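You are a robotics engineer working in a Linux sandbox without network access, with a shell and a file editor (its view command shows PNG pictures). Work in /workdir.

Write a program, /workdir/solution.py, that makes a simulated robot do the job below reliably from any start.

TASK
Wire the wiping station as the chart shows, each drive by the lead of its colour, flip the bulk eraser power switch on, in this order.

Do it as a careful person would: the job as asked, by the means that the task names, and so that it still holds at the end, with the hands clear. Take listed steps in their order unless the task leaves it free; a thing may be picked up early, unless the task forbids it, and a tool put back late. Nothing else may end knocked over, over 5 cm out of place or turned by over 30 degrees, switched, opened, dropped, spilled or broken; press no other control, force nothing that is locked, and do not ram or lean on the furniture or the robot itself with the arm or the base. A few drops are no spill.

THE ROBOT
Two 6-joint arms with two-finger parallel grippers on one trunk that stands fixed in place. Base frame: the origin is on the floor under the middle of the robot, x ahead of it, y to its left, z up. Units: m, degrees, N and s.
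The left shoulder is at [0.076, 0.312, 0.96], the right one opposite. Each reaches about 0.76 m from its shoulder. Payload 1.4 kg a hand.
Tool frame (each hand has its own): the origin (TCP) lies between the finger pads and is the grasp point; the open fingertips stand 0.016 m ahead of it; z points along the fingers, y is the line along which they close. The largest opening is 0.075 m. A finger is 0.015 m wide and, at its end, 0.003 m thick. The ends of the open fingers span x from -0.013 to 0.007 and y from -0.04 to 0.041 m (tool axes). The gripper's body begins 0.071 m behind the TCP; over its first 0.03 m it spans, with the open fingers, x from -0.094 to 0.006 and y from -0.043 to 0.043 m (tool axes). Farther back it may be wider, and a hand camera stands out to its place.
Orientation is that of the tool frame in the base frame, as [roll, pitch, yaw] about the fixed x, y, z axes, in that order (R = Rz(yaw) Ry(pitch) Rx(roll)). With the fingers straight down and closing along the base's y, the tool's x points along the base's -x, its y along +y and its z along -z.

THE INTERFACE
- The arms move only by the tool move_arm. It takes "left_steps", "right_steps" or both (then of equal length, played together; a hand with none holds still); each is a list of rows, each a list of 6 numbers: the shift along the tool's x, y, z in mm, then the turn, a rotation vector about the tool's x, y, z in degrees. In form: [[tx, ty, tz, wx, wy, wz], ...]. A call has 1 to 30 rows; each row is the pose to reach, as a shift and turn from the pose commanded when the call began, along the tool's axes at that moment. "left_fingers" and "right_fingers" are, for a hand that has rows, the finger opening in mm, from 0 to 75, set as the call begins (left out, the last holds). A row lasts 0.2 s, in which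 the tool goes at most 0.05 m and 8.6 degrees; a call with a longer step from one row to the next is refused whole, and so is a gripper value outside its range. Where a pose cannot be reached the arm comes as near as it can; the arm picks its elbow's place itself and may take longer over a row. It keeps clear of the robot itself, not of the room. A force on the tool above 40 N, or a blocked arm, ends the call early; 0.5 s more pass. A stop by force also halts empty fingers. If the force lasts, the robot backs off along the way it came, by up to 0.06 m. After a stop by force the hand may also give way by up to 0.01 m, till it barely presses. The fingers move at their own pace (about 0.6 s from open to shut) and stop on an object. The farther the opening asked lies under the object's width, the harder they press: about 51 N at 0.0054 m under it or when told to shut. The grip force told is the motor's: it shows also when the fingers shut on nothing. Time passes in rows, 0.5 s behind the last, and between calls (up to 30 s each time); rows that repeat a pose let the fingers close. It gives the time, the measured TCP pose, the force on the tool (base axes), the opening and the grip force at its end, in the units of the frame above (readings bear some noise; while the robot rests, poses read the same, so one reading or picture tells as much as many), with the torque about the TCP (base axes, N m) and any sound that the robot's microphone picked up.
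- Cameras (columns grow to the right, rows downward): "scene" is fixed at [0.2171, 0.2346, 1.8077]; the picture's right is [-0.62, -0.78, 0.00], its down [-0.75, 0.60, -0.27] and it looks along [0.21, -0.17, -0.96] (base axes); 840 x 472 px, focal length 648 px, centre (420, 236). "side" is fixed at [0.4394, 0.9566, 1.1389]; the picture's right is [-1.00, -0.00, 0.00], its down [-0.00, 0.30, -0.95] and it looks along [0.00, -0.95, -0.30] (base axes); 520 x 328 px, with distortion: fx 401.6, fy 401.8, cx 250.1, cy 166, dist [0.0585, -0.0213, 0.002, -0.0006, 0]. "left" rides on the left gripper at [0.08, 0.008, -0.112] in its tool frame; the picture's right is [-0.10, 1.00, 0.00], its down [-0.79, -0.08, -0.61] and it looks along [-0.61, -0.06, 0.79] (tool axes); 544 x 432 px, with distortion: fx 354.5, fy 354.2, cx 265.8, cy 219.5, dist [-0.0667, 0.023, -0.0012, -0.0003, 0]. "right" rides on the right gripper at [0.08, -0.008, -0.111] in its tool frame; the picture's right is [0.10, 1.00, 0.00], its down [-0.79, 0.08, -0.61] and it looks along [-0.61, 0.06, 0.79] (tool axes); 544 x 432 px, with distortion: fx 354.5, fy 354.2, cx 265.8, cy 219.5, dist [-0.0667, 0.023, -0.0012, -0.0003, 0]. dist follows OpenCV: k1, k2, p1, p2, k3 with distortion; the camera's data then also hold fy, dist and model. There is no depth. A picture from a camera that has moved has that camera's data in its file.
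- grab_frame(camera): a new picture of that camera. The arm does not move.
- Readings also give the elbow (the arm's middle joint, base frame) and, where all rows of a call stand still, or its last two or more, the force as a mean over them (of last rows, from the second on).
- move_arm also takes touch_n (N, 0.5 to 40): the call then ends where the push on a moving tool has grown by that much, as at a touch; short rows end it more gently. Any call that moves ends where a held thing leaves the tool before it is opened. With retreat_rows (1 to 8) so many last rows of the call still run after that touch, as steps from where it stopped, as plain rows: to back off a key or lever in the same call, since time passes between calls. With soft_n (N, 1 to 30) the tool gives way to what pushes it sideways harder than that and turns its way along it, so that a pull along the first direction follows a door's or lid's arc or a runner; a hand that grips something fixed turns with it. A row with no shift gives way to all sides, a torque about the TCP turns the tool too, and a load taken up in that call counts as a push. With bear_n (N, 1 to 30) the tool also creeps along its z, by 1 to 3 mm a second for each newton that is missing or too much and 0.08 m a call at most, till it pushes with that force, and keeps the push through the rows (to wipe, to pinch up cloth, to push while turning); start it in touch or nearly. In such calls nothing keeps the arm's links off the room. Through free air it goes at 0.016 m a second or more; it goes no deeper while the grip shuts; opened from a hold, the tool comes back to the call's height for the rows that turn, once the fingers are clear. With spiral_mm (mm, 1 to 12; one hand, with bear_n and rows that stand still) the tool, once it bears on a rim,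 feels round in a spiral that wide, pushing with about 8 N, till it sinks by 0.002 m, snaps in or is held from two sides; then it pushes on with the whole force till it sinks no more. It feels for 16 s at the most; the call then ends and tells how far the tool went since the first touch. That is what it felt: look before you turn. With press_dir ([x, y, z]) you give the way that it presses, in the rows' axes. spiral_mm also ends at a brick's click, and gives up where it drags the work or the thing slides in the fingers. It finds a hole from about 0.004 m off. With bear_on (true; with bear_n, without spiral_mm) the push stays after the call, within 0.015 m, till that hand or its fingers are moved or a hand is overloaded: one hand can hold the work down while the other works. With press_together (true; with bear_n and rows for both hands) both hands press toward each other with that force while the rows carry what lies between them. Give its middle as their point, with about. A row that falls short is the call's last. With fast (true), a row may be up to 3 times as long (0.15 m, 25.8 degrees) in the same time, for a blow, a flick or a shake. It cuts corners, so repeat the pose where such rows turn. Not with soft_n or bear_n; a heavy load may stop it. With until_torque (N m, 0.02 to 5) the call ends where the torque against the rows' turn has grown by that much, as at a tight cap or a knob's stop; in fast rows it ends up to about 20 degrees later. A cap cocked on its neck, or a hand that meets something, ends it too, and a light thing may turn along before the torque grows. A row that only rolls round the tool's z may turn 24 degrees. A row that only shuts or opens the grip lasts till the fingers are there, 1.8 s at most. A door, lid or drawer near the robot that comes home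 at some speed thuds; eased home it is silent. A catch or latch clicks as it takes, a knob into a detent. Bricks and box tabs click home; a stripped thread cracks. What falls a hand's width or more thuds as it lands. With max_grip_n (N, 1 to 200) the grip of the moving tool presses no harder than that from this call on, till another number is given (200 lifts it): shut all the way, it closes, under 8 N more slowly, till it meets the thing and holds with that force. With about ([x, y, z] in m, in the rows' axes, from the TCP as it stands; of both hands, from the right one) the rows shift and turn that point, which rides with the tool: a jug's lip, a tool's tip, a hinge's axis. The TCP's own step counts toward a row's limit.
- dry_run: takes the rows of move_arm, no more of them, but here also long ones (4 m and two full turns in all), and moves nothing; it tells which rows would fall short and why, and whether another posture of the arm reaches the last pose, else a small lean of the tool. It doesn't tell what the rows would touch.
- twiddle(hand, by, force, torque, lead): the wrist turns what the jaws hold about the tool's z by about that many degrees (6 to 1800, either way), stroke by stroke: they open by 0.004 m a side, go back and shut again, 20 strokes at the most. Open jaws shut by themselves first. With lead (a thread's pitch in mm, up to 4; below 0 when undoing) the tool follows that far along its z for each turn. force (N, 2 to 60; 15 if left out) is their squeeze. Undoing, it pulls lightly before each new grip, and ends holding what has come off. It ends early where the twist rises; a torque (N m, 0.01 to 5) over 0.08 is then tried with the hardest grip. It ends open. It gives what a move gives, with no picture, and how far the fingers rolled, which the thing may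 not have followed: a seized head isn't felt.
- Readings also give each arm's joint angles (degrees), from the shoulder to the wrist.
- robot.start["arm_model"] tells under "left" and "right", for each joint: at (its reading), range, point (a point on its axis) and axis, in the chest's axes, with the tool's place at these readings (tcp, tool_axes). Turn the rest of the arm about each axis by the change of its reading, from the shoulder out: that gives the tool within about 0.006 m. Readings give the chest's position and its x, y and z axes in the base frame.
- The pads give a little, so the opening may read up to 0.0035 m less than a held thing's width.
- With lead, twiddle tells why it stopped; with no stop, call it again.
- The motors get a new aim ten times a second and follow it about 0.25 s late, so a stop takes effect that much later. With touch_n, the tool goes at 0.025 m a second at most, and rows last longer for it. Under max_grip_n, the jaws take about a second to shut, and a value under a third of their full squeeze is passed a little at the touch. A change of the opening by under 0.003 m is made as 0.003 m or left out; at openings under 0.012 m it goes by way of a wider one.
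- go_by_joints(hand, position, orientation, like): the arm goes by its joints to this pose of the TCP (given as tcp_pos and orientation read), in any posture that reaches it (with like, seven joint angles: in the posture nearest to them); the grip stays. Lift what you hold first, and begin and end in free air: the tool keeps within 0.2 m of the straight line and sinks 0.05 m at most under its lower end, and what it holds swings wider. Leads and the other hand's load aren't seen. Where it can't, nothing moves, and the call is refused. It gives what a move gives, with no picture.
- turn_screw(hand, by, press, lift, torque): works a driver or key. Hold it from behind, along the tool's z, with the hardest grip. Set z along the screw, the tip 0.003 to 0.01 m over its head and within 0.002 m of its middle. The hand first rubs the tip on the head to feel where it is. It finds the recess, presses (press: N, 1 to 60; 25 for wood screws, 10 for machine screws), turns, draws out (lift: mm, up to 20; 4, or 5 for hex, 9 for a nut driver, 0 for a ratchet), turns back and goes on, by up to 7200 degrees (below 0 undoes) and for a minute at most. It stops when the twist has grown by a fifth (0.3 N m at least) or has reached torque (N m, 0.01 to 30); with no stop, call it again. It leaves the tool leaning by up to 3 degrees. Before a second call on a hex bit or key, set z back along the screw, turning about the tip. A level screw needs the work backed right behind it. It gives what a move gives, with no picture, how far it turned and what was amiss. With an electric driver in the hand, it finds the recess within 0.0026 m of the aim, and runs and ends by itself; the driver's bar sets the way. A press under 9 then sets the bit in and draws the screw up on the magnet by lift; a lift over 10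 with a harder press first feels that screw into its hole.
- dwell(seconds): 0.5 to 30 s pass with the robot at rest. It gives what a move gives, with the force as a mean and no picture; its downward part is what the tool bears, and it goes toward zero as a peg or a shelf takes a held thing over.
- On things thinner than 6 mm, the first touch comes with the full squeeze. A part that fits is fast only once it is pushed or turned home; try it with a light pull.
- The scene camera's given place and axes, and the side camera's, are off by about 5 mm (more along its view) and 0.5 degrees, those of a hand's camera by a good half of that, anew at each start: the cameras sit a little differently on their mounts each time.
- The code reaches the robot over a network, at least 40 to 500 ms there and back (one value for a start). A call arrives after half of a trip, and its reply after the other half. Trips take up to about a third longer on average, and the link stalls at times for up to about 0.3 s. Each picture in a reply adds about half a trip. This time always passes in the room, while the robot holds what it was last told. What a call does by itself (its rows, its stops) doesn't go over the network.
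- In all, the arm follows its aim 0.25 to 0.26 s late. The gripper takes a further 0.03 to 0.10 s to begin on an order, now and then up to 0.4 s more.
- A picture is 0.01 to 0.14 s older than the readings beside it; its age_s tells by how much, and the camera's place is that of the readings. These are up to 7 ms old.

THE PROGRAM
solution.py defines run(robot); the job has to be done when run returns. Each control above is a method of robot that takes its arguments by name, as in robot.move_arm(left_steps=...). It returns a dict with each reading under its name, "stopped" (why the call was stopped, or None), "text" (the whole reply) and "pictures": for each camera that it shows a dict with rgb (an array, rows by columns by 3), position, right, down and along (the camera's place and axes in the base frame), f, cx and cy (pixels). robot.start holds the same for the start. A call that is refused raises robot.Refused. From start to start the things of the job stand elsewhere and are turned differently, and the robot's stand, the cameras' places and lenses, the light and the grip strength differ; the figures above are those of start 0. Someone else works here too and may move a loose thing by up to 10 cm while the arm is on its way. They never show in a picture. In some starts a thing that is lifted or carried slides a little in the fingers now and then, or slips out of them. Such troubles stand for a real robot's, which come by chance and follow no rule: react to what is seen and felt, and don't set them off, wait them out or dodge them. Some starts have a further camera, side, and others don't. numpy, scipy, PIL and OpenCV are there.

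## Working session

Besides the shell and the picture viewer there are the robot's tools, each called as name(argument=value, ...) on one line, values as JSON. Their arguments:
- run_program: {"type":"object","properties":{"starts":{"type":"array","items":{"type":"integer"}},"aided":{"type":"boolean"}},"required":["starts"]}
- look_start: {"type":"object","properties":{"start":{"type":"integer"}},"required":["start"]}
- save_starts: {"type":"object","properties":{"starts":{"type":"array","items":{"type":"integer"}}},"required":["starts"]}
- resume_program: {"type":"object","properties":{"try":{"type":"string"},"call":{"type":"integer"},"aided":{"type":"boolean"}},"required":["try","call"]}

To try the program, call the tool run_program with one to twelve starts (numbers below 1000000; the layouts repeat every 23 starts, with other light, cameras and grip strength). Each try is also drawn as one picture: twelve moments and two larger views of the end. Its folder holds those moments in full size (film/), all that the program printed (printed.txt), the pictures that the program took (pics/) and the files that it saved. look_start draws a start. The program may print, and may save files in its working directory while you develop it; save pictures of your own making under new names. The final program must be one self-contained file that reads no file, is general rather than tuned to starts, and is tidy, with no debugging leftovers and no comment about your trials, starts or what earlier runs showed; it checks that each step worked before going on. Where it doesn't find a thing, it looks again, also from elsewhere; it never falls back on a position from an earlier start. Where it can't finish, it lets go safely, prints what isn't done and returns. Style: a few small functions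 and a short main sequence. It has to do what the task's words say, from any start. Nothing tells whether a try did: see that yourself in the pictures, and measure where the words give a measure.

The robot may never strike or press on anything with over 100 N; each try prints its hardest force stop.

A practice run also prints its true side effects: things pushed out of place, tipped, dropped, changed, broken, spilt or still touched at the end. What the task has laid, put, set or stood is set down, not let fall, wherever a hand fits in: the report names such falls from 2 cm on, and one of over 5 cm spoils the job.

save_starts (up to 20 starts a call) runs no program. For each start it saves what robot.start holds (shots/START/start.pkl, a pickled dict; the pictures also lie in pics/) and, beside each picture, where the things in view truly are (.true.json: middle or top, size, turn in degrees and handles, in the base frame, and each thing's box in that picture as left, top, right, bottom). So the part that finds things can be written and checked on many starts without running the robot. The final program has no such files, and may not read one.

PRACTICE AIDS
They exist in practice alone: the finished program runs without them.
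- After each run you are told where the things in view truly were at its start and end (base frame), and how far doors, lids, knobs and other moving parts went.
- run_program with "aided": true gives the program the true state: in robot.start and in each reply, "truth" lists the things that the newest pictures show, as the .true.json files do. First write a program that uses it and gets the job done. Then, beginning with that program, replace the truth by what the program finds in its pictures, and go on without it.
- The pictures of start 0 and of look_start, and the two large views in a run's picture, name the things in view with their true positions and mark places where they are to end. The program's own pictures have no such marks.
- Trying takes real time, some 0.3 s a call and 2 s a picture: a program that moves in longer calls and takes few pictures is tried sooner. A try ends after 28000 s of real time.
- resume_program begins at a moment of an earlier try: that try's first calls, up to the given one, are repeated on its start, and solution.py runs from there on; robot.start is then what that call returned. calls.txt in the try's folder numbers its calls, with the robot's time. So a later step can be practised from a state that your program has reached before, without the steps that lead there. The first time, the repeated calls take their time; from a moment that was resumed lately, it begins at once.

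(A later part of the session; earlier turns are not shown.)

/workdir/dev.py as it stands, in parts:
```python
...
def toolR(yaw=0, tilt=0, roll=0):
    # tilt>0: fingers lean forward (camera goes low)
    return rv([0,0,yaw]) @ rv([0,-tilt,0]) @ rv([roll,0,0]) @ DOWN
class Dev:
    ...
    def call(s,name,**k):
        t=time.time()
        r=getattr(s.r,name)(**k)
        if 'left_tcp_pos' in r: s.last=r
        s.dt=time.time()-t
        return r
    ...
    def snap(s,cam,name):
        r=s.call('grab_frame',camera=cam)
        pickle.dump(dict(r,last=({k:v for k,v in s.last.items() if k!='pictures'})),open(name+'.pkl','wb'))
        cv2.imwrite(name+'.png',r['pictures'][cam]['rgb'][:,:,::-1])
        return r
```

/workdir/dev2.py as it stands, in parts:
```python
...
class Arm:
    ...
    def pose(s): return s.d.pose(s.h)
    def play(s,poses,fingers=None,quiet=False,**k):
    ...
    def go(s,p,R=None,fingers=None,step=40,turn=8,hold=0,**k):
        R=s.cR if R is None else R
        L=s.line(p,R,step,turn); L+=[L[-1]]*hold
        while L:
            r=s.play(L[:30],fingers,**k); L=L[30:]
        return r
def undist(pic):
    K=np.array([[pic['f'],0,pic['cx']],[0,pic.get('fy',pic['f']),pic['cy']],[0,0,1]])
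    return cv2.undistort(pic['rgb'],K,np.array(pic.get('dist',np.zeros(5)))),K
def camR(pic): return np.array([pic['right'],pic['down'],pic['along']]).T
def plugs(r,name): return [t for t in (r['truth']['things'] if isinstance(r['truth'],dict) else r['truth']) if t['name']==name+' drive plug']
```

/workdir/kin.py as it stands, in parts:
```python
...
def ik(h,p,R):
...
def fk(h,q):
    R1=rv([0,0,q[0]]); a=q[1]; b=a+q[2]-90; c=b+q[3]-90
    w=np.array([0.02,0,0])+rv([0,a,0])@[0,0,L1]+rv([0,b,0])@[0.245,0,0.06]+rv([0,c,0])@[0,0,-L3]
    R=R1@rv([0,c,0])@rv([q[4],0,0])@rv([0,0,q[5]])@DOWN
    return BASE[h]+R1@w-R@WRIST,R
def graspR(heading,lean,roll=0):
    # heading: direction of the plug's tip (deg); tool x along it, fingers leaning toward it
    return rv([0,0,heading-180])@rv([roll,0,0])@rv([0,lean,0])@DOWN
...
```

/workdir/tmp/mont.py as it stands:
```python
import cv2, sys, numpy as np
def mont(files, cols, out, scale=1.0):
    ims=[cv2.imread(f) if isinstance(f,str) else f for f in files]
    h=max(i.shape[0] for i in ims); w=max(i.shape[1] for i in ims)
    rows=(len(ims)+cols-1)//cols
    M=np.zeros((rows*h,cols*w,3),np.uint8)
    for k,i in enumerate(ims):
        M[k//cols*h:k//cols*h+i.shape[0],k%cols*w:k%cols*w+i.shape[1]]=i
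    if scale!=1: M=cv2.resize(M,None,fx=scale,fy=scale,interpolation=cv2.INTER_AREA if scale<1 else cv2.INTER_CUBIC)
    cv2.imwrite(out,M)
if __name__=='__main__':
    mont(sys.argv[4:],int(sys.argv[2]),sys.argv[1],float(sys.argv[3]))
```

View /workdir/tmp/a.png

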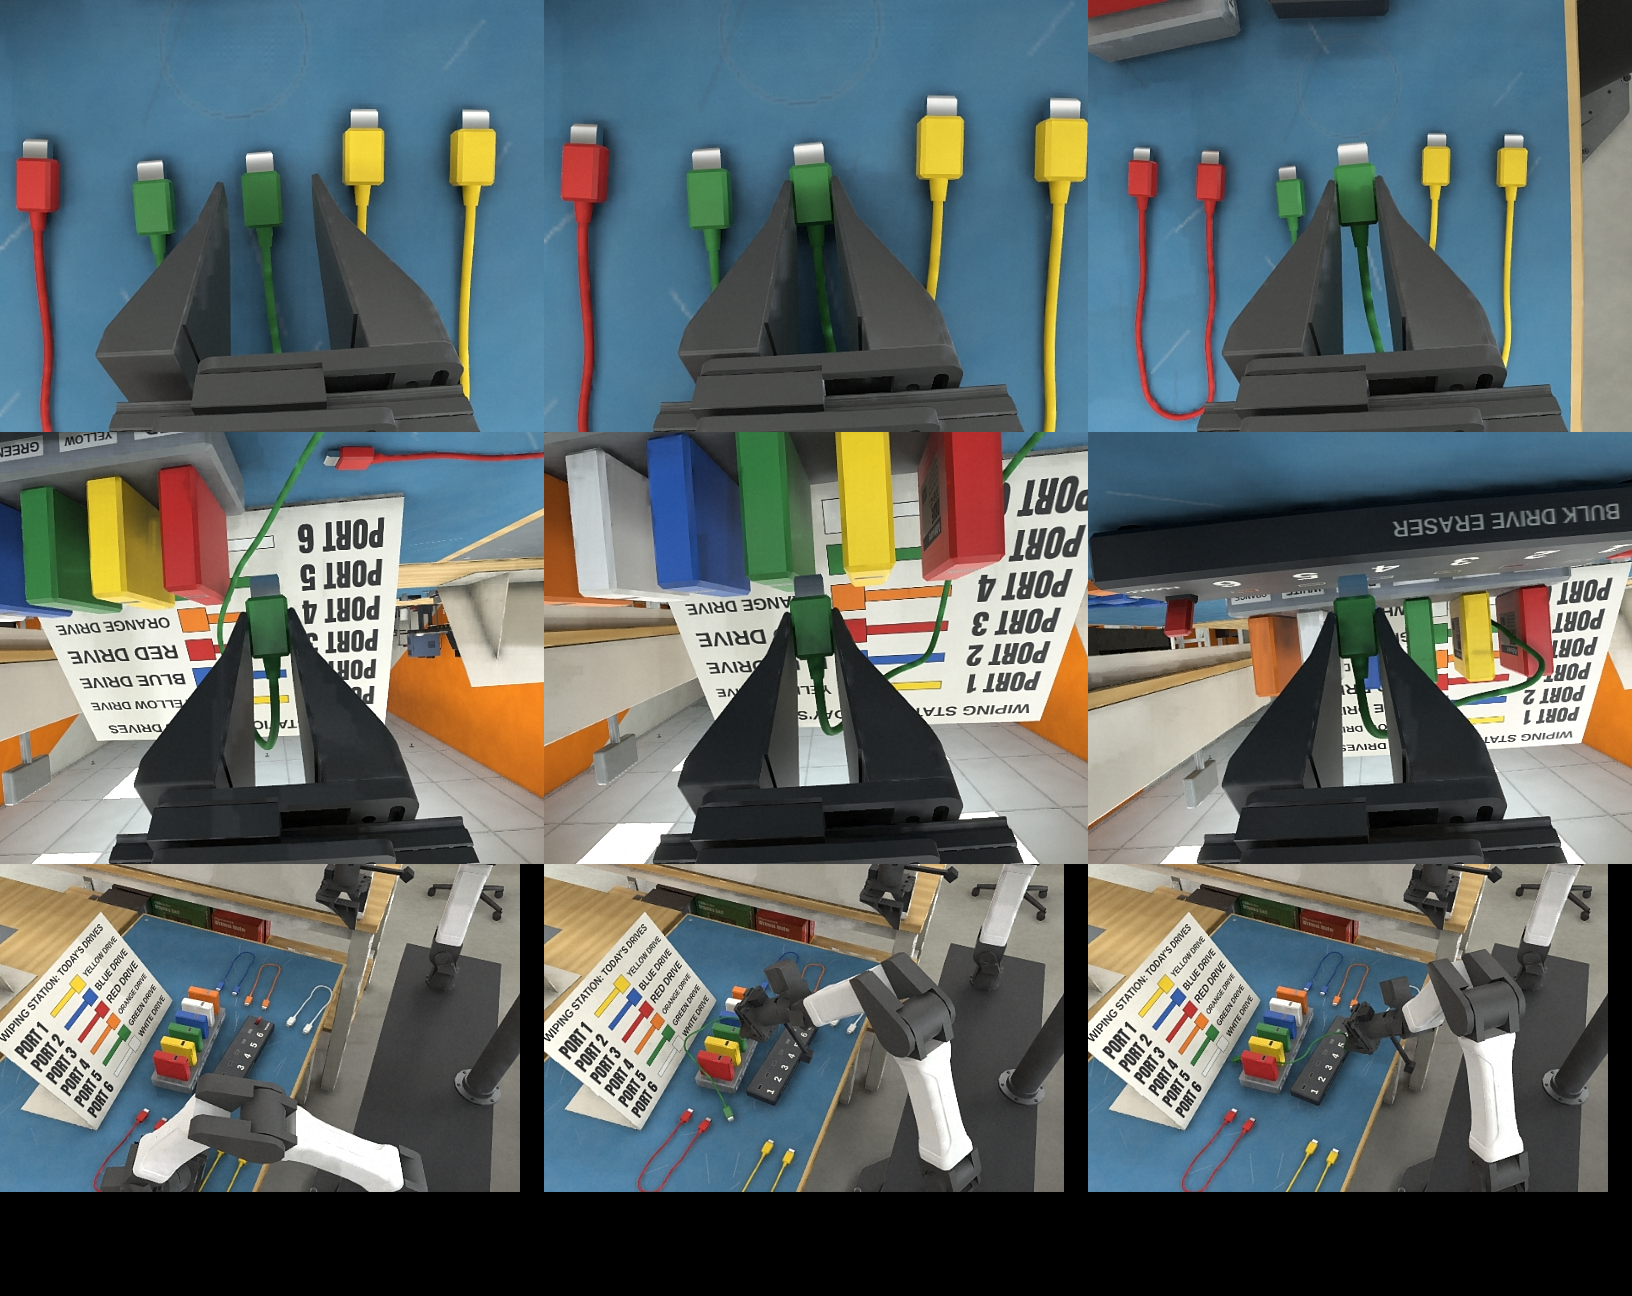

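View /workdir/tmp/b.png

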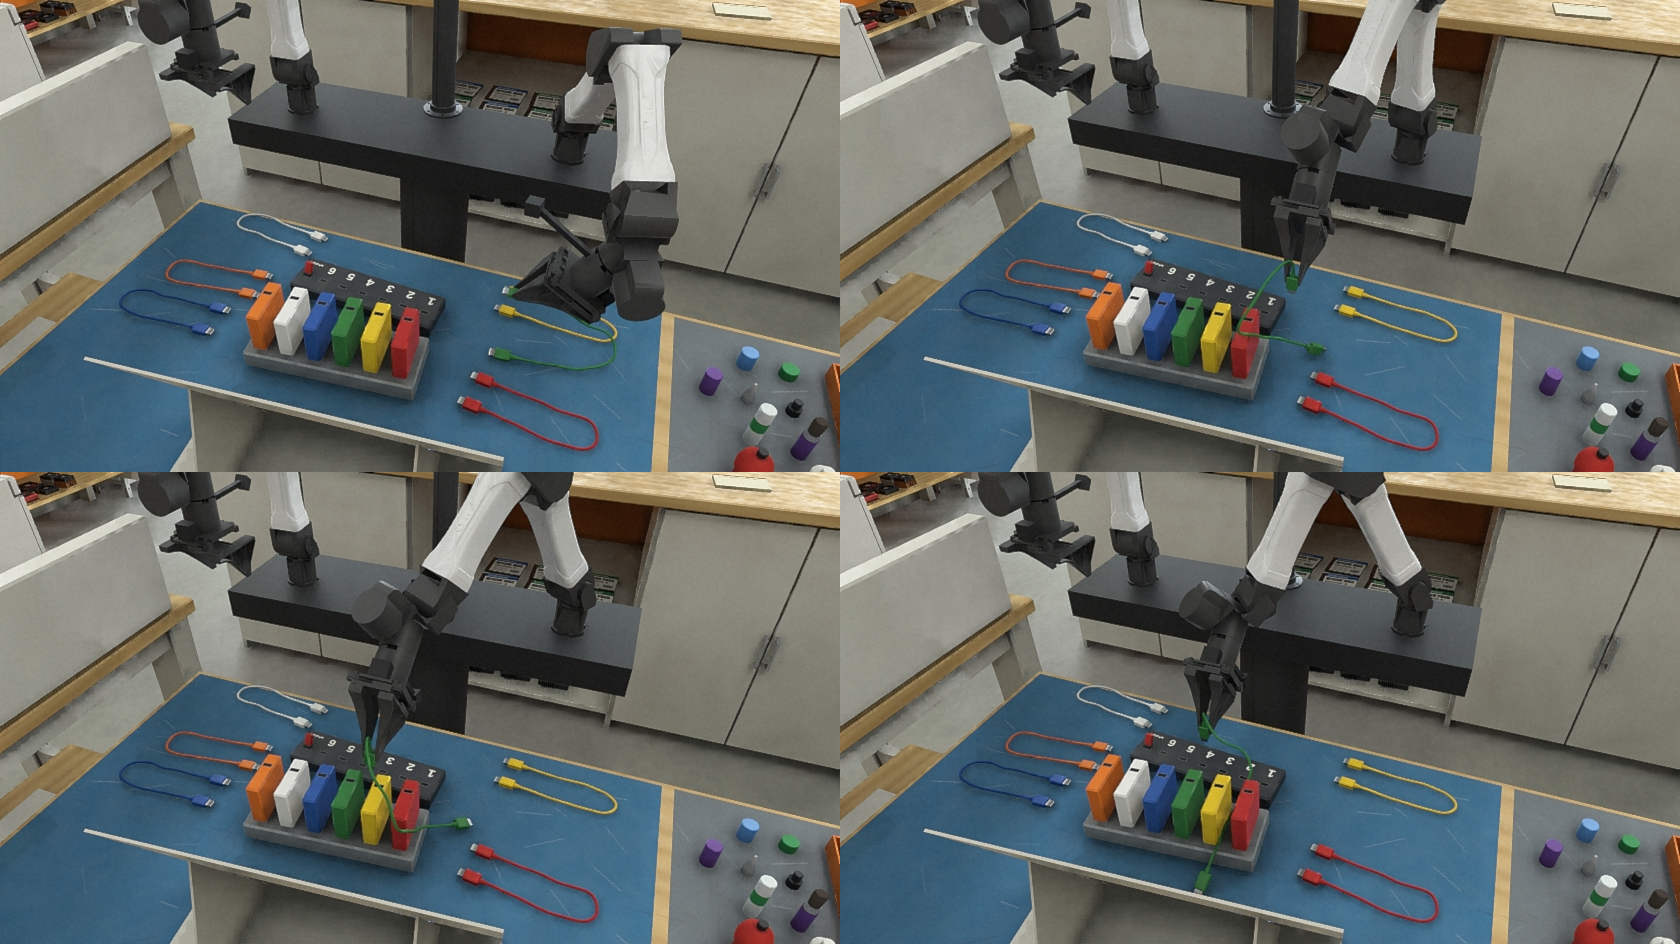

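```bash
cd /workdir
cat > solution.py <<'E'
import sys, os
sys.path.insert(0,'/workdir')
from dev2 import *
def find(pic,guess):
    im,K=undist(pic); hsv=cv2.cvtColor(im,cv2.COLOR_RGB2HSV)
    m=((hsv[...,0]>45)&(hsv[...,0]<80)&(hsv[...,1]>80)).astype(np.uint8)
    m=cv2.morphologyEx(m,cv2.MORPH_OPEN,np.ones((17,17),np.uint8))
    n,l,st,c=cv2.connectedComponentsWithStats(m); out=[]
    for u in c[1:]:
        ray=camR(pic)@np.linalg.inv(K)@np.r_[u,1]; out.append(pic['position']+ray*(0.748-pic['position'][2])/ray[2])
    return min(out,key=lambda p:np.linalg.norm(p-guess))
def show(r): print('   ',[(t['centre'],t['yaw'],t['tilt']) for t in plugs(r,'green')])
def run(robot):
    d=Dev(robot); L=Arm(d,'left'); Rr=Arm(d,'right')
    Rr.go([0.30,-0.30,1.0],toolR(0,0))
    for i,(p,yaw,t) in enumerate([([0.44,0.06,0.90],-10,10),([0.50,0.10,0.93],-20,25),([0.50,0.03,0.90],0,35),([0.42,0.03,0.84],0,40),([0.52,0.10,0.86],-45,25),([0.46,0.15,0.84],-70,20)]):
        L.go(p,toolR(yaw,t),hold=1); d.snap('left',f'v{i}')
    g=np.array([0.458,0.29,0.745])
    R=graspR(-90,35)
    L.go([0.46,0.29,0.90],R,fingers=36)
    L.go(g+[0,0,0.035],R); r=d.snap('left','g0')
    tip=R@[0,0,0.012]
    c=find(r['pictures']['left'],g); q,Q=L.pose()
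    L.go(np.r_[(c-tip)[:2],0.735],touch_n=6,step=10)
    L.go(L.cp,fingers=0,hold=3)
    L.go(L.cp+[0,0,0.2])
    L.go([0.42,0.25,1.15],graspR(-90,10));
    for i in range(8):
        r=d.snap('scene',f'c{i}'); show(r); d.call('dwell',seconds=0.5)
    d.snap('left','g1'); d.snap('side','s1')
    L.go([0.42,0.05,1.2],toolR(-45,20))
    Rr.go([0.36,-0.05,0.95],toolR(30,50))
    for i,(yaw,t) in enumerate([(-45,20),(-45,55),(0,55),(-90,20),(-90,-20),(20,0)]):
        L.go([0.42,0.05,1.2],toolR(yaw,t),hold=5)
        r=d.snap('right',f'r{i}'); show(r); d.snap('side',f'sd{i}'); r=d.snap('scene',f'sc{i}'); show(r)
E
```

```text
(no output)
```

run_program(starts=[4], aided=true)

```text
start 4: the program ran to its end; ended at 59 s after 64 calls; force stops 0; side effects: wiping green lead a is still touched; picture: runs/005_start4/film.png
truly, at the start (base frame, m): red drive lead middle [0.599, 0.374, 0.743]; red drive plug middle [0.564, 0.275, 0.745], turned 174.0 degrees; red drive plug middle [0.614, 0.27, 0.745], turned 174.0 degrees; yellow drive lead middle [0.393, 0.376, 0.743]; yellow drive plug middle [0.361, 0.275, 0.745], turned 176.0 degrees; yellow drive plug middle [0.411, 0.272, 0.745], turned 176.0 degrees; green drive lead middle [0.481, 0.391, 0.743]; green drive plug middle [0.458, 0.288, 0.745], turned -180.0 degrees; green drive plug middle [0.508, 0.289, 0.745], turned -180.0 degrees; blue drive lead middle [0.607, -0.291, 0.743]; blue drive plug middle [0.578, -0.19, 0.745], turned 3.0 degrees; blue drive plug middle [0.628, -0.188, 0.745], turned 3.0 degrees; white drive lead middle [0.35, -0.23, 0.743]; white drive plug middle [0.343, -0.125, 0.745], turned -10.0 degrees; white drive plug middle [0.393, -0.134, 0.745], turned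 -10.0 degrees; orange drive lead middle [0.514, -0.268, 0.743]
truly, at the end (base frame, m): red drive lead middle [0.599, 0.374, 0.743]; red drive plug middle [0.564, 0.275, 0.745], turned 174.0 degrees; red drive plug middle [0.614, 0.27, 0.745], turned 174.0 degrees; yellow drive lead middle [0.395, 0.376, 0.743]; yellow drive plug middle [0.361, 0.275, 0.745], turned 176.0 degrees; yellow drive plug middle [0.411, 0.273, 0.745], turned 174.0 degrees; green drive lead middle [0.451, 0.143, 0.95]; green drive plug middle [0.448, 0.113, 1.089], turned 158.0 degrees; green drive plug middle [0.492, 0.097, 0.789], turned -39.0 degrees; blue drive lead middle [0.607, -0.291, 0.743]; blue drive plug middle [0.578, -0.19, 0.745], turned 3.0 degrees; blue drive plug middle [0.628, -0.188, 0.745], turned 3.0 degrees; white drive lead middle [0.35, -0.23, 0.743]; white drive plug middle [0.343, -0.125, 0.745], turned -10.0 degrees; white drive plug middle [0.393, -0.134, 0.745], turned -10.0 degrees; orange drive lead middle [0.514, -0.268, 0.743]
178.0, 82), ([0.509, 0.284, 0.759], -85.0, 47)]
    [([0.45, 0.274, 0.997], -178.0, 82), ([0.509, 0.284, 0.759], -85.0, 47)]
    [([0.45, 0.274, 0.997], -178.0, 82), ([0.509, 0.284, 0.759], -85.0, 47)]
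    [([0.45, 0.274, 0.997], -178.0, 82), ([0.509, 0.284, 0.759], -85.0, 47)]
left t=39.9 p=[0.4421 0.1253 1.1098] m-c=[ 22.1  75.3 -90.2] rot=[-20.5   6.2  18.1] F=[-3.0, 1.2, -1.5] w=0.0161 dJ=[-15.8  31.1  36.5  87.7 -23.3  -2.1] stop=None
right t=42.1 p=[ 0.3493 -0.0549  0.9458] m-c=[-10.7  -4.9  -4.2] rot=[-0.7  3.4 -0.1] F=[-0.6, -0.3, 3.4] w=0.0749 dJ=[-0.1 -0.7 -0.4  4.2  1.2 -1.4] stop=None
left t=44.0 p=[0.4421 0.1254 1.1095] m-c=[ 22.1  75.4 -90.5] rot=[-20.4   6.   17.9] F=[-0.6, 0.4, -0.5] w=0.0161 dJ=[-15.8  31.1  36.6  87.7 -23.2  -2.3] stop=None
    [([0.447, 0.119, 1.102], 65.0, 33), ([0.519, 0.11, 0.814], -71.0, 5)]
    [([0.447, 0.119, 1.102], 65.0, 33), ([0.519, 0.11, 0.814], -71.0, 5)]
left t=46.9 p=[0.4435 0.1232 1.0995] m-c=[  23.5   73.2 -100.5] rot=[-18.8   7.8  17.2] F=[3.5, -0.5, 2.5] w=0.0161 dJ=[ 15.7 -17.2  48.8 -37.2  -9.8  18.6] stop=None
    [([0.45, 0.116, 1.099], 63.0, 22), ([0.501, 0.132, 0.816], -42.0, 4)]
    [([0.45, 0.116, 1.099], 63.0, 22), ([0.502, 0.132, 0.816], -41.0, 4)]
left t=50.0 p=[0.4424 0.1256 1.1054] m-c=[ 22.4  75.6 -94.6] rot=[-20.    6.1  17. ] F=[-3.7, 2.7, -3.7] w=0.0161 dJ=[ 16.1 -20.8  49.5 -27.8 -13.3  16.7] stop=None
    [([0.452, 0.127, 1.102], 111.0, 23), ([0.494, 0.162, 0.817], -10.0, 7)]
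    [([0.452, 0.127, 1.102], 111.0, 23), ([0.493, 0.164, 0.816], -9.0, 7)]
left t=53.3 p=[0.4432 0.1237 1.1061] m-c=[ 23.2  73.7 -93.9] rot=[-20.9   4.1  25.6] F=[-7.9, -0.4, -6.2] w=0.0161 dJ=[-15.2  29.4  40.9  87.2 -34.2 -40.5] stop=None
    [([0.443, 0.114, 1.099], 27.0, 17), ([0.501, 0.114, 0.815], -97.0, 4)]
    [([0.442, 0.114, 1.099], 27.0, 17), ([0.499, 0.108, 0.815], -99.0, 3)]
left t=54.4 p=[0.4418 0.1245 1.1057] m-c=[ 21.8  74.5 -94.3] rot=[-60.1  -4.7  26.1] F=[0.4, -0.6, 0.7] w=0.0161 dJ=[-15.1  29.3  41.   87.7 -34.4 -41.1] stop=None
    [([0.442, 0.114, 1.099], 26.0, 17), ([0.493, 0.093, 0.814], -102.0, 1)]
    [([0.442, 0.114, 1.099], 26.0, 17), ([0.492, 0.091, 0.815], -102.0, 1)]
left t=59.1 p=[0.444  0.1223 1.0951] m-c=[  24.    72.3 -104.9] rot=[-59.1  -3.4  26.3] F=[4.5, 0.4, 0.8] w=0.0161 dJ=[ -3.   14.1  87.3  48.4 -53.   67.2] stop=None
    [([0.448, 0.113, 1.089], 158.0, 94), ([0.492, 0.097, 0.789], -40.0, 29)]
    [([0.448, 0.113, 1.089], 158.0, 94), ([0.492, 0.097, 0.789], -39.0, 29)]
```

```bash
cd /workdir; R=runs/005_start4; python3 tmp/mont.py tmp/a.png 3 1 $R/r{0,2,5}.png $R/v{0,1,2,3,4,5}.png;  python3 tmp/mont.py tmp/b.png 2 1 $R/c7.png $R/sc{2,5}.png $R/sd2.png
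```

```text
(no output)
```

View /workdir/tmp/a.png

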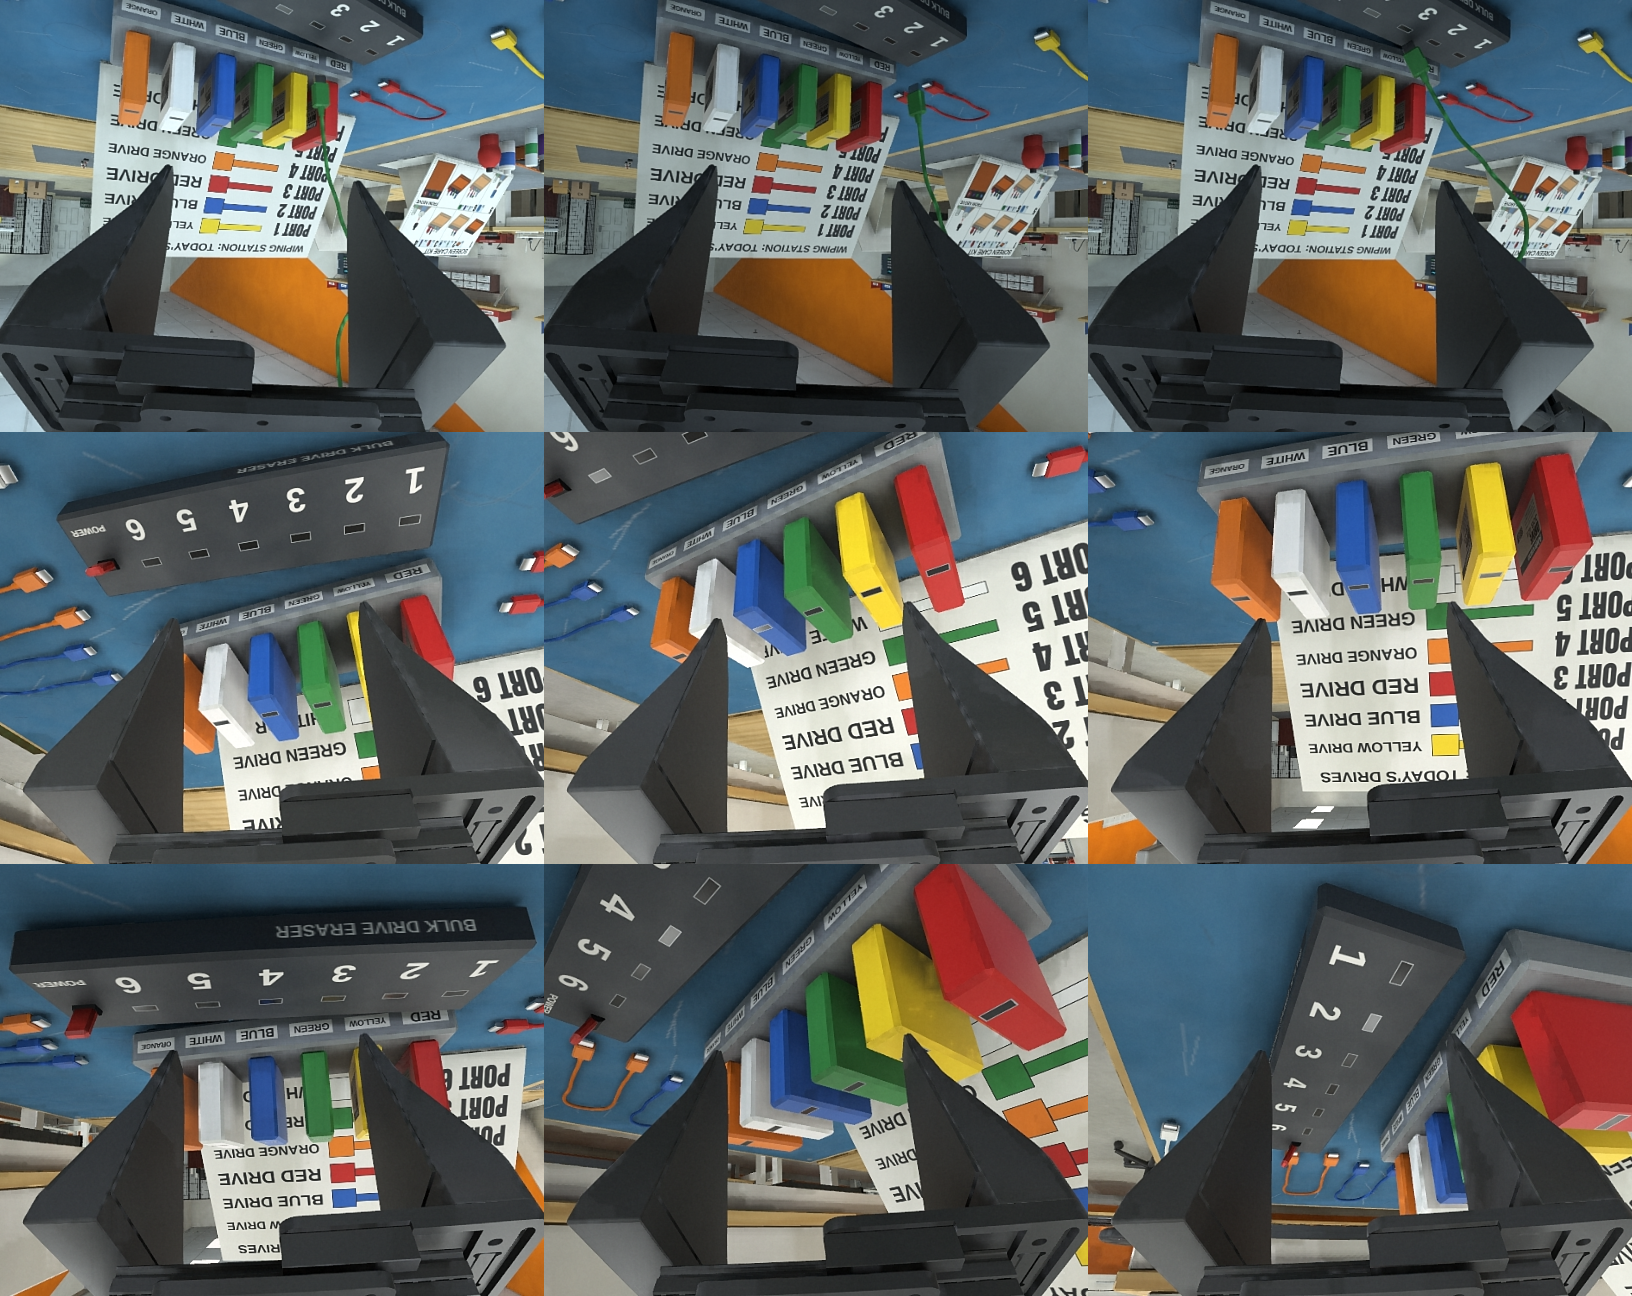

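View /workdir/tmp/b.png

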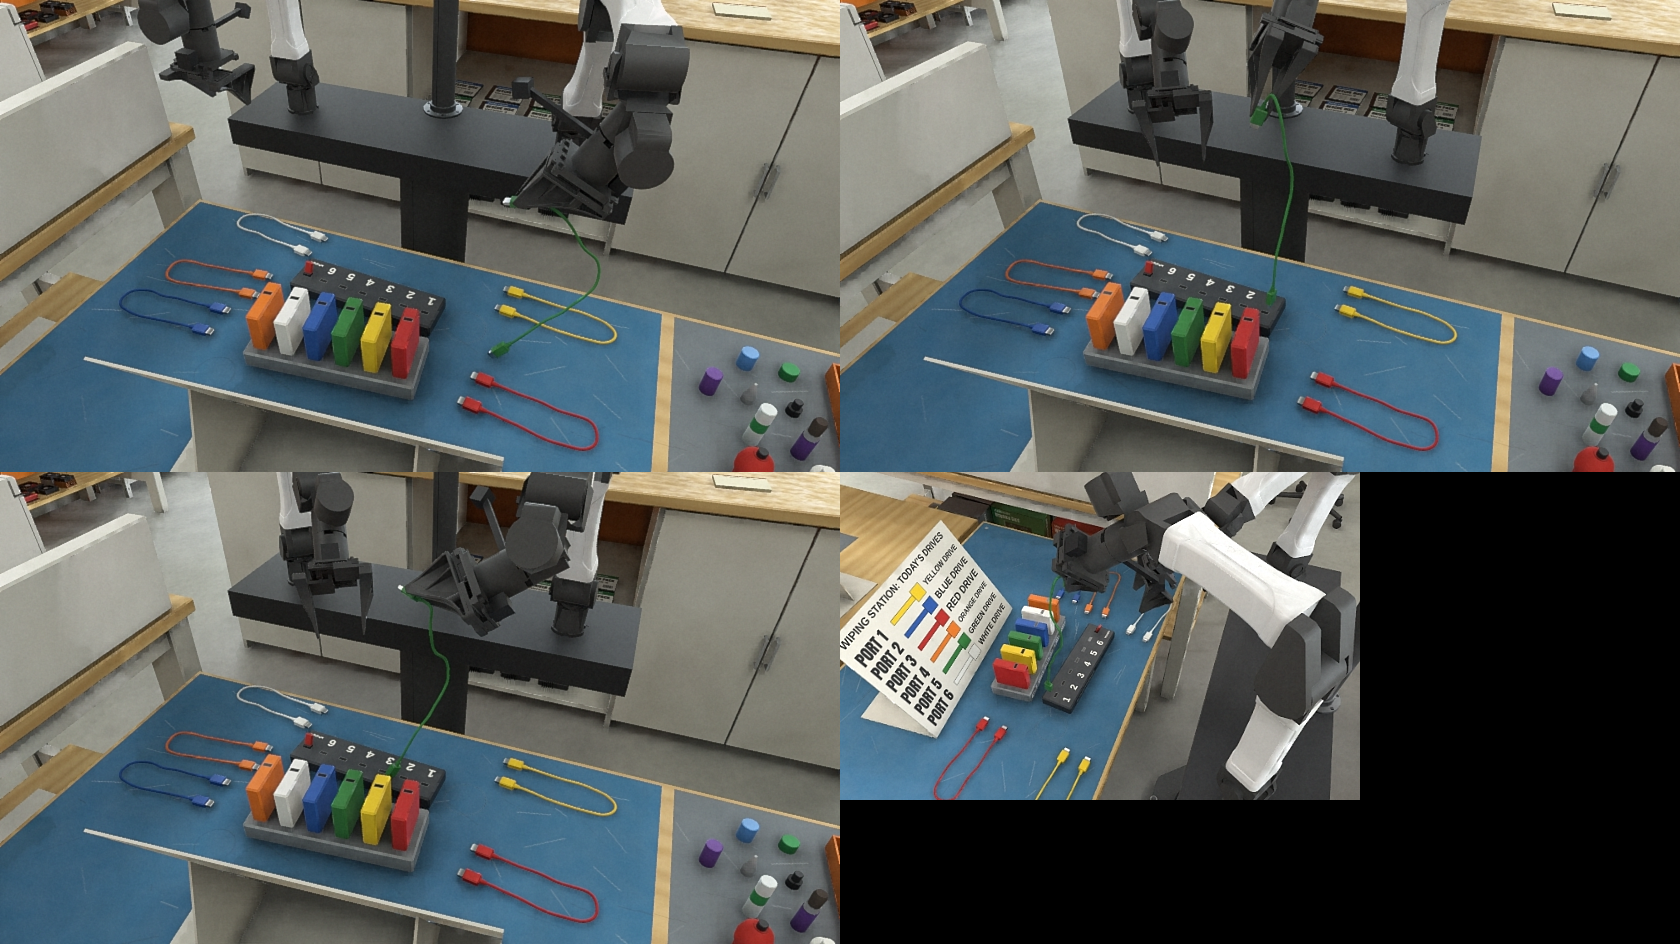

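```bash
cd /workdir
cat > solution.py <<'E'
import sys, os
sys.path.insert(0,'/workdir')
from dev2 import *
B=np.array([0.5,1.1,1.0,1.3,1.0,2.0])
def run(robot):
    d=Dev(robot); L=Arm(d,'left'); rng=np.random.default_rng(0)
    r=d.call('go_by_joints',hand='left',position=[0.42,0.1,0.92],orientation=list(Rot.from_matrix(toolR(0,52)).as_euler('xyz',degrees=True)))
    print(r['text'])
    L.cp,L.cR=np.array([0.42,0.1,0.92]),toolR(0,52)
    q0=ik('left',L.cp,L.cR)
    L.go(L.cp)
    sg=np.array([1,1,-1,1,1,1])
    for name,amps in [('none',[]),('alt8',np.linspace(2.2,0.8,8)*np.resize([1,-1],8)),('alt6',np.linspace(3,1,6)*np.resize([1,-1],6)),('slow',np.repeat(np.linspace(1.6,0.7,5)*np.resize([1,-1],5),2)),('alt12',np.linspace(1.8,0.5,12)*np.resize([1,-1],12))]:
        print(name)
        for k in range(5):
            q=q0+rng.normal(size=6)*1.5
            L.play([fk('left',q)]+[fk('left',q+a*B*sg*np.array([1,1,1,1,1,.7])) for a in amps]+[fk('left',q)])
E
```

```text
(no output)
```

run_program(starts=[1,2])

```text
start 1: the program crashed; ended at 7 s after 8 calls; force stops 0; side effects: none; picture: runs/006_start1/film.png
truly, at the start (base frame, m): red drive lead middle [0.468, 0.415, 0.744]; red drive plug middle [0.456, 0.31, 0.745], turned -172.0 degrees; red drive plug middle [0.506, 0.317, 0.745], turned -173.0 degrees; yellow drive lead middle [0.385, 0.336, 0.743]; yellow drive plug middle [0.36, 0.233, 0.745], turned 180.0 degrees; yellow drive plug middle [0.41, 0.233, 0.745], turned 180.0 degrees; green drive lead middle [0.501, 0.346, 0.743]; green drive plug middle [0.475, 0.244, 0.745], turned 179.0 degrees; green drive plug middle [0.525, 0.244, 0.745], turned 179.0 degrees; blue drive lead middle [0.606, -0.21, 0.744]; blue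 drive plug middle [0.615, -0.104, 0.745], turned -17.0 degrees; blue drive plug middle [0.662, -0.122, 0.745], turned -19.0 degrees; white drive lead middle [0.415, -0.297, 0.743]; white drive plug middle [0.377, -0.199, 0.745], turned 7.0 degrees; white drive plug middle [0.427, -0.192, 0.745], turned 7.0 degrees; orange drive lead middle [0.551, -0.244, 0.743]
truly, at the end (base frame, m): red drive lead middle [0.468, 0.415, 0.744]; red drive plug middle [0.456, 0.31, 0.745], turned -172.0 degrees; red drive plug middle [0.506, 0.317, 0.745], turned -173.0 degrees; yellow drive lead middle [0.385, 0.336, 0.743]; yellow drive plug middle [0.36, 0.233, 0.745], turned 180.0 degrees; yellow drive plug middle [0.41, 0.233, 0.745], turned 180.0 degrees; green drive lead middle [0.501, 0.346, 0.743]; green drive plug middle [0.475, 0.244, 0.745], turned 179.0 degrees; green drive plug middle [0.525, 0.244, 0.745], turned 179.0 degrees; blue drive lead middle [0.606, -0.21, 0.744]; blue drive plug middle [0.615, -0.104, 0.745], turned -17.0 degrees; blue drive plug middle [0.662, -0.122, 0.745], turned -19.0 degrees; white drive lead middle [0.415, -0.297, 0.743]; white drive plug middle [0.377, -0.199, 0.745], turned 7.0 degrees; white drive plug middle [0.427, -0.192, 0.745], turned 7.0 degrees; orange drive lead middle [0.551, -0.244, 0.743]
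p_pos: [0.4066, 0.1027, 0.9035]
left_orientation: [176.3, 46.4, 174.6]
left_ft_force: [4.5, -4.1, 0.2]
left_wrist_torque: [0.06, 0.09, -0.08]
left_grip_width: 0.0749
left_grip_force: 0.2
left_joint angles: [37.9, 7.1, 0.0, 123.8, 9.1, 116.3, 24.4]
left_elbow: [0.1021, 0.268, 1.2219]
right_tcp_pos: [0.2604, -0.0863, 1.0033]
right_orientation: [-179.7, 0.5, -179.4]
right_ft_force: [0.6, 0.2, 0.1]
right_wrist_torque: [-0.02, 0.01, 0.02]
right_grip_width: 0.0749
right_grip_force: 0.1
right_joint angles: [41.5, 11.7, 0.0, 86.3, 81.8, 90.6, 40.9]
right_elbow: [0.115, -0.2509, 1.2189]
chest position: [0.0, 0.0, 0.9599]
chest axes: [[1.0, 0.0, 0.0], [0.0, 1.0, 0.0], [0.0, 0.0, 1.0]]
left t=2.0 p=[0.4195 0.098  0.9165] m-c=[-0.5 -2.  -3.5] rot=[ 0.6  1.1 -1.2] F=[3.6, -2.4, 0.4] w=0.0749 dJ=[-0.   0.8 -0.7  0.8 -0.9 -0.8] stop=None
none
left t=2.9 p=[0.4155 0.1016 0.9095] m-c=[ 0.  -0.4 -4.8] rot=[ 1.1  0.8 -0.7] F=[3.3, -4.4, -0.1] w=0.0749 dJ=[-0.1  1.  -0.5  0.5 -0.2 -0.8] stop=None
left t=3.9 p=[0.4283 0.1071 0.9167] m-c=[-6.2  3.6 -4.1] rot=[ 1.   0.9 -0.4] F=[-2.9, 1.1, 0.4] w=0.0749 dJ=[-0.2 -0.5  0.8  0.8  0.  -0.3] stop=None
left t=4.8 p=[0.412  0.071  0.9226] m-c=[ -4.2   3.1 -13.7] rot=[ 1.   1.5 -0. ] F=[-0.8, 0.1, -3.1] w=0.0749 dJ=[-0.   1.   1.1 -0.2 -0.2  0.2] stop=None
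left t=5.8 p=[0.419  0.101  0.9146] m-c=[ 3.6 -4.2  9.3] rot=[-0.7 -1.4 -0.4] F=[0.2, 1.6, 0.9] w=0.0749 dJ=[-0.2 -0.6 -0.6 -0.5  0.1 -0.4] stop=None
left t=6.7 p=[0.4268 0.1    0.92  ] m-c=[-5.4 -0.4 -9. ] rot=[ 1.1  1.6 -0.7] F=[1.5, -1.8, -1.8] w=0.0749 dJ=[-0.4  0.7  0.3  0.8 -0.2 -0.2] stop=None
alt8
Traceback (most recent call last):
  File "solution.py", line 17, in run
    L.play([fk('left',q)]+[fk('left',q+a*B*sg*np.array([1,1,1,1,1,.7])) for a in amps]+[fk('left',q)])
    ~~~~~~^^^^^^^^^^^^^^^^^^^^^^^^^^^^^^^^^^^^^^^^^^^^^^^^^^^^^^^^^^^^^^^^^^^^^^^^^^^^^^^^^^^^^^^^^^^^
  File "/workdir/dev2.py", line 11, in play
    r=s.d.call('move_arm',**k)
  File "/workdir/dev.py", line 17, in call
    r=getattr(s.r,name)(**k)
Refused: row 3 steps farther than a row can; nothing moved

start 2: the program crashed; ended at 9 s after 8 calls; force stops 0; side effects: none; picture: runs/006_start2/film.png
truly, at the start (base frame, m): red drive lead middle [0.711, 0.342, 0.743]; red drive plug middle [0.643, 0.261, 0.745], turned 154.0 degrees; red drive plug middle [0.688, 0.239, 0.745], turned 154.0 degrees; yellow drive lead middle [0.331, 0.212, 0.742]; yellow drive plug middle [0.351, 0.109, 0.745], turned -155.0 degrees; yellow drive plug middle [0.396, 0.129, 0.745], turned -155.0 degrees; green drive lead middle [0.464, 0.334, 0.743]; green drive plug middle [0.488, 0.231, 0.745], turned -153.0 degrees; green drive plug middle [0.533, 0.254, 0.745], turned -153.0 degrees; blue drive lead middle [0.483, -0.321, 0.744]; blue drive plug middle [0.457, -0.218, 0.745], turned 1.0 degrees; blue drive plug middle [0.507, -0.218, 0.745], turned 0.0 degrees; white drive lead middle [0.367, -0.188, 0.743]; white drive plug middle [0.337, -0.087, 0.745], turned 2.0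 degrees; white drive plug middle [0.387, -0.085, 0.745], turned 2.0 degrees; orange drive lead middle [0.462, -0.248, 0.743]
truly, at the end (base frame, m): red drive lead middle [0.711, 0.342, 0.743]; red drive plug middle [0.643, 0.261, 0.745], turned 154.0 degrees; red drive plug middle [0.688, 0.239, 0.745], turned 154.0 degrees; yellow drive lead middle [0.331, 0.212, 0.742]; yellow drive plug middle [0.351, 0.109, 0.745], turned -155.0 degrees; yellow drive plug middle [0.396, 0.129, 0.745], turned -155.0 degrees; green drive lead middle [0.464, 0.334, 0.743]; green drive plug middle [0.488, 0.231, 0.745], turned -153.0 degrees; green drive plug middle [0.533, 0.254, 0.745], turned -153.0 degrees; blue drive lead middle [0.483, -0.321, 0.744]; blue drive plug middle [0.457, -0.218, 0.745], turned 1.0 degrees; blue drive plug middle [0.507, -0.218, 0.745], turned 0.0 degrees; white drive lead middle [0.367, -0.188, 0.743]; white drive plug middle [0.337, -0.087, 0.745], turned 2.0 degrees; white drive plug middle [0.387, -0.085, 0.745], turned 2.0 degrees; orange drive lead middle [0.462, -0.248, 0.743]
p_pos: [0.4151, 0.0994, 0.9196]
left_orientation: [178.0, 50.0, 176.1]
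left_ft_force: [1.5, -0.3, 1.9]
left_wrist_torque: [0.02, 0.09, -0.05]
left_grip_width: 0.0751
left_grip_force: 0.0
left_joint angles: [38.0, 5.7, 0.0, 123.7, 6.9, 117.2, 23.9]
left_elbow: [0.0961, 0.2722, 1.2231]
right_tcp_pos: [0.2632, -0.5762, 1.0083]
right_orientation: [-178.3, 0.6, 179.5]
right_ft_force: [0.6, -0.1, -0.5]
right_wrist_torque: [0.01, -0.01, 0.02]
right_grip_width: 0.0751
right_grip_force: 0.1
right_joint angles: [-47.9, 21.2, 0.0, 72.8, 84.3, 90.7, -47.4]
right_elbow: [0.137, -0.3859, 1.2061]
chest position: [0.0, 0.0, 0.96]
chest axes: [[1.0, -0.0001, 0.0], [0.0001, 1.0, 0.0], [0.0, 0.0, 1.0]]
left t=2.7 p=[0.4201 0.0975 0.9237] m-c=[ 0.1 -2.5  3.7] rot=[-0.1  0.3 -0.8] F=[0.6, -0.7, 2.1] w=0.0751 dJ=[-0.  -0.2 -0.9  1.  -0.6 -0.4] stop=None
none
left t=3.9 p=[0.4155 0.1015 0.9164] m-c=[ 0.  -0.5  2.1] rot=[ 0.6  0.  -0.6] F=[0.9, -1.3, 1.0] w=0.0751 dJ=[-0.2  0.  -0.5  0.6  0.1 -0.6] stop=None
left t=5.0 p=[0.4276 0.1074 0.9177] m-c=[-6.9  3.9 -3.1] rot=[ 1.   0.7 -0.3] F=[-4.4, 2.1, 0.0] w=0.0751 dJ=[-0.3 -0.9  1.   0.8  0.2 -0.3] stop=None
left t=6.2 p=[0.4141 0.0732 0.9249] m-c=[ -2.1   5.3 -11.4] rot=[1.  1.4 0.7] F=[0.1, -0.2, -2.0] w=0.0751 dJ=[0.3 0.9 0.7 0.2 0.2 0.4] stop=None
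left t=7.3 p=[0.4196 0.1017 0.9162] m-c=[ 4.2 -3.5 10.9] rot=[-0.8 -1.8 -0.4] F=[1.1, -1.3, 2.6] w=0.0751 dJ=[-0.1 -0.9 -0.3 -0.9  0.2 -0.5] stop=None
left t=8.5 p=[0.4267 0.1034 0.9206] m-c=[-5.5  3.  -8.4] rot=[ 1.5  1.5 -0.5] F=[0.2, -0.7, -1.9] w=0.0751 dJ=[-0.2  0.4  0.5  1.  -0.  -0.4] stop=None
alt8
Traceback (most recent call last):
  File "solution.py", line 17, in run
    L.play([fk('left',q)]+[fk('left',q+a*B*sg*np.array([1,1,1,1,1,.7])) for a in amps]+[fk('left',q)])
    ~~~~~~^^^^^^^^^^^^^^^^^^^^^^^^^^^^^^^^^^^^^^^^^^^^^^^^^^^^^^^^^^^^^^^^^^^^^^^^^^^^^^^^^^^^^^^^^^^^
  File "/workdir/dev2.py", line 11, in play
    r=s.d.call('move_arm',**k)
  File "/workdir/dev.py", line 17, in call
    r=getattr(s.r,name)(**k)
Refused: row 3 steps farther than a row can; nothing moved
```

```bash
cd /workdir; ls -l --time-style=full-iso runs/00[67]*/{solution.py,printed.txt}; for r in runs/00[67]*; do grep -v "^left_\|^right_\|^chest" $r/printed.txt | sed 's/p=.*m-c/m-c/; s/w=0.07[0-9]*//; s/stop=None//; s/rot=.*F=/F=/' | cut -c1-130; done
```

```text
-rw-r--r-- 1 agent agent 2514 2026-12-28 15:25:31.144746121 +0000 runs/006_start1/printed.txt
-rw-r--r-- 1 agent agent  926 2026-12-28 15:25:14.041285165 +0000 runs/006_start1/solution.py
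-rw-r--r-- 1 agent agent 2514 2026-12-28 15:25:32.722026342 +0000 runs/006_start2/printed.txt
-rw-r--r-- 1 agent agent  926 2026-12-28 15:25:10.239750667 +0000 runs/006_start2/solution.py
t: 1.2
left t=2.0 m-c=[-0.5 -2.  -3.5] F=[3.6, -2.4, 0.4]  dJ=[-0.   0.8 -0.7  0.8 -0.9 -0.8] 
none
left t=2.9 m-c=[ 0.  -0.4 -4.8] F=[3.3, -4.4, -0.1]  dJ=[-0.1  1.  -0.5  0.5 -0.2 -0.8] 
left t=3.9 m-c=[-6.2  3.6 -4.1] F=[-2.9, 1.1, 0.4]  dJ=[-0.2 -0.5  0.8  0.8  0.  -0.3] 
left t=4.8 m-c=[ -4.2   3.1 -13.7] F=[-0.8, 0.1, -3.1]  dJ=[-0.   1.   1.1 -0.2 -0.2  0.2] 
left t=5.8 m-c=[ 3.6 -4.2  9.3] F=[0.2, 1.6, 0.9]  dJ=[-0.2 -0.6 -0.6 -0.5  0.1 -0.4] 
left t=6.7 m-c=[-5.4 -0.4 -9. ] F=[1.5, -1.8, -1.8]  dJ=[-0.4  0.7  0.3  0.8 -0.2 -0.2] 
alt8
Traceback (most recent call last):
  File "solution.py", line 17, in run
    L.play([fk('left',q)]+[fk('left',q+a*B*sg*np.array([1,1,1,1,1,.7])) for a in amps]+[fk('left',q)])
    ~~~~~~^^^^^^^^^^^^^^^^^^^^^^^^^^^^^^^^^^^^^^^^^^^^^^^^^^^^^^^^^^^^^^^^^^^^^^^^^^^^^^^^^^^^^^^^^^^^
  File "/workdir/dev2.py", line 11, in play
    r=s.d.call('move_arm',**k)
  File "/workdir/dev.py", line 17, in call
    r=getattr(s.r,name)(**k)
Refused: row 3 steps farther than a row can; nothing moved
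t: 1.7
left t=2.7 m-c=[ 0.1 -2.5  3.7] F=[0.6, -0.7, 2.1]  dJ=[-0.  -0.2 -0.9  1.  -0.6 -0.4] 
none
left t=3.9 m-c=[ 0.  -0.5  2.1] F=[0.9, -1.3, 1.0]  dJ=[-0.2  0.  -0.5  0.6  0.1 -0.6] 
left t=5.0 m-c=[-6.9  3.9 -3.1] F=[-4.4, 2.1, 0.0]  dJ=[-0.3 -0.9  1.   0.8  0.2 -0.3] 
left t=6.2 m-c=[ -2.1   5.3 -11.4] F=[0.1, -0.2, -2.0]  dJ=[0.3 0.9 0.7 0.2 0.2 0.4] 
left t=7.3 m-c=[ 4.2 -3.5 10.9] F=[1.1, -1.3, 2.6]  dJ=[-0.1 -0.9 -0.3 -0.9  0.2 -0.5] 
left t=8.5 m-c=[-5.5  3.  -8.4] F=[0.2, -0.7, -1.9]  dJ=[-0.2  0.4  0.5  1.  -0.  -0.4] 
alt8
Traceback (most recent call last):
  File "solution.py", line 17, in run
    L.play([fk('left',q)]+[fk('left',q+a*B*sg*np.array([1,1,1,1,1,.7])) for a in amps]+[fk('left',q)])
    ~~~~~~^^^^^^^^^^^^^^^^^^^^^^^^^^^^^^^^^^^^^^^^^^^^^^^^^^^^^^^^^^^^^^^^^^^^^^^^^^^^^^^^^^^^^^^^^^^^
  File "/workdir/dev2.py", line 11, in play
    r=s.d.call('move_arm',**k)
  File "/workdir/dev.py", line 17, in call
    r=getattr(s.r,name)(**k)
Refused: row 3 steps farther than a row can; nothing moved
```

```bash
cd /workdir; cat >> dev2.py <<'E'
def tolog():
    import sys; sys.stdout=open('log.txt','w',buffering=1)
E
cat > solution.py <<'E'
import sys, os
sys.path.insert(0,'/workdir')
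from dev2 import *
B=np.array([0.45,1.1,1.0,1.1,0.9,1.2])
def run(robot):
    tolog()
    d=Dev(robot); L=Arm(d,'left'); rng=np.random.default_rng(0)
    L.cp,L.cR=np.array([0.42,0.1,0.92]),toolR(0,52)
    r=d.call('go_by_joints',hand='left',position=list(L.cp),orientation=list(Rot.from_matrix(L.cR).as_euler('xyz',degrees=True)))
    q0=ik('left',L.cp,L.cR)
    sg=np.array([1,1,-1,1,1,1])
    for name,amps in [('alt8',np.linspace(2.2,0.8,8)*np.resize([1,-1],8)),('alt6',np.linspace(2,0.8,6)*np.resize([1,-1],6)),('slow',np.repeat(np.linspace(1.4,0.6,5)*np.resize([1,-1],5),2)),('alt12',np.linspace(1.8,0.5,12)*np.resize([1,-1],12))]:
        print(name)
        for k in range(6):
            q=q0+rng.normal(size=6)*1.5
            L.play([fk('left',q)]+[fk('left',q+a*B*sg) for a in amps]+[fk('left',q)],fast=True)
E
```

```text
(no output)
```

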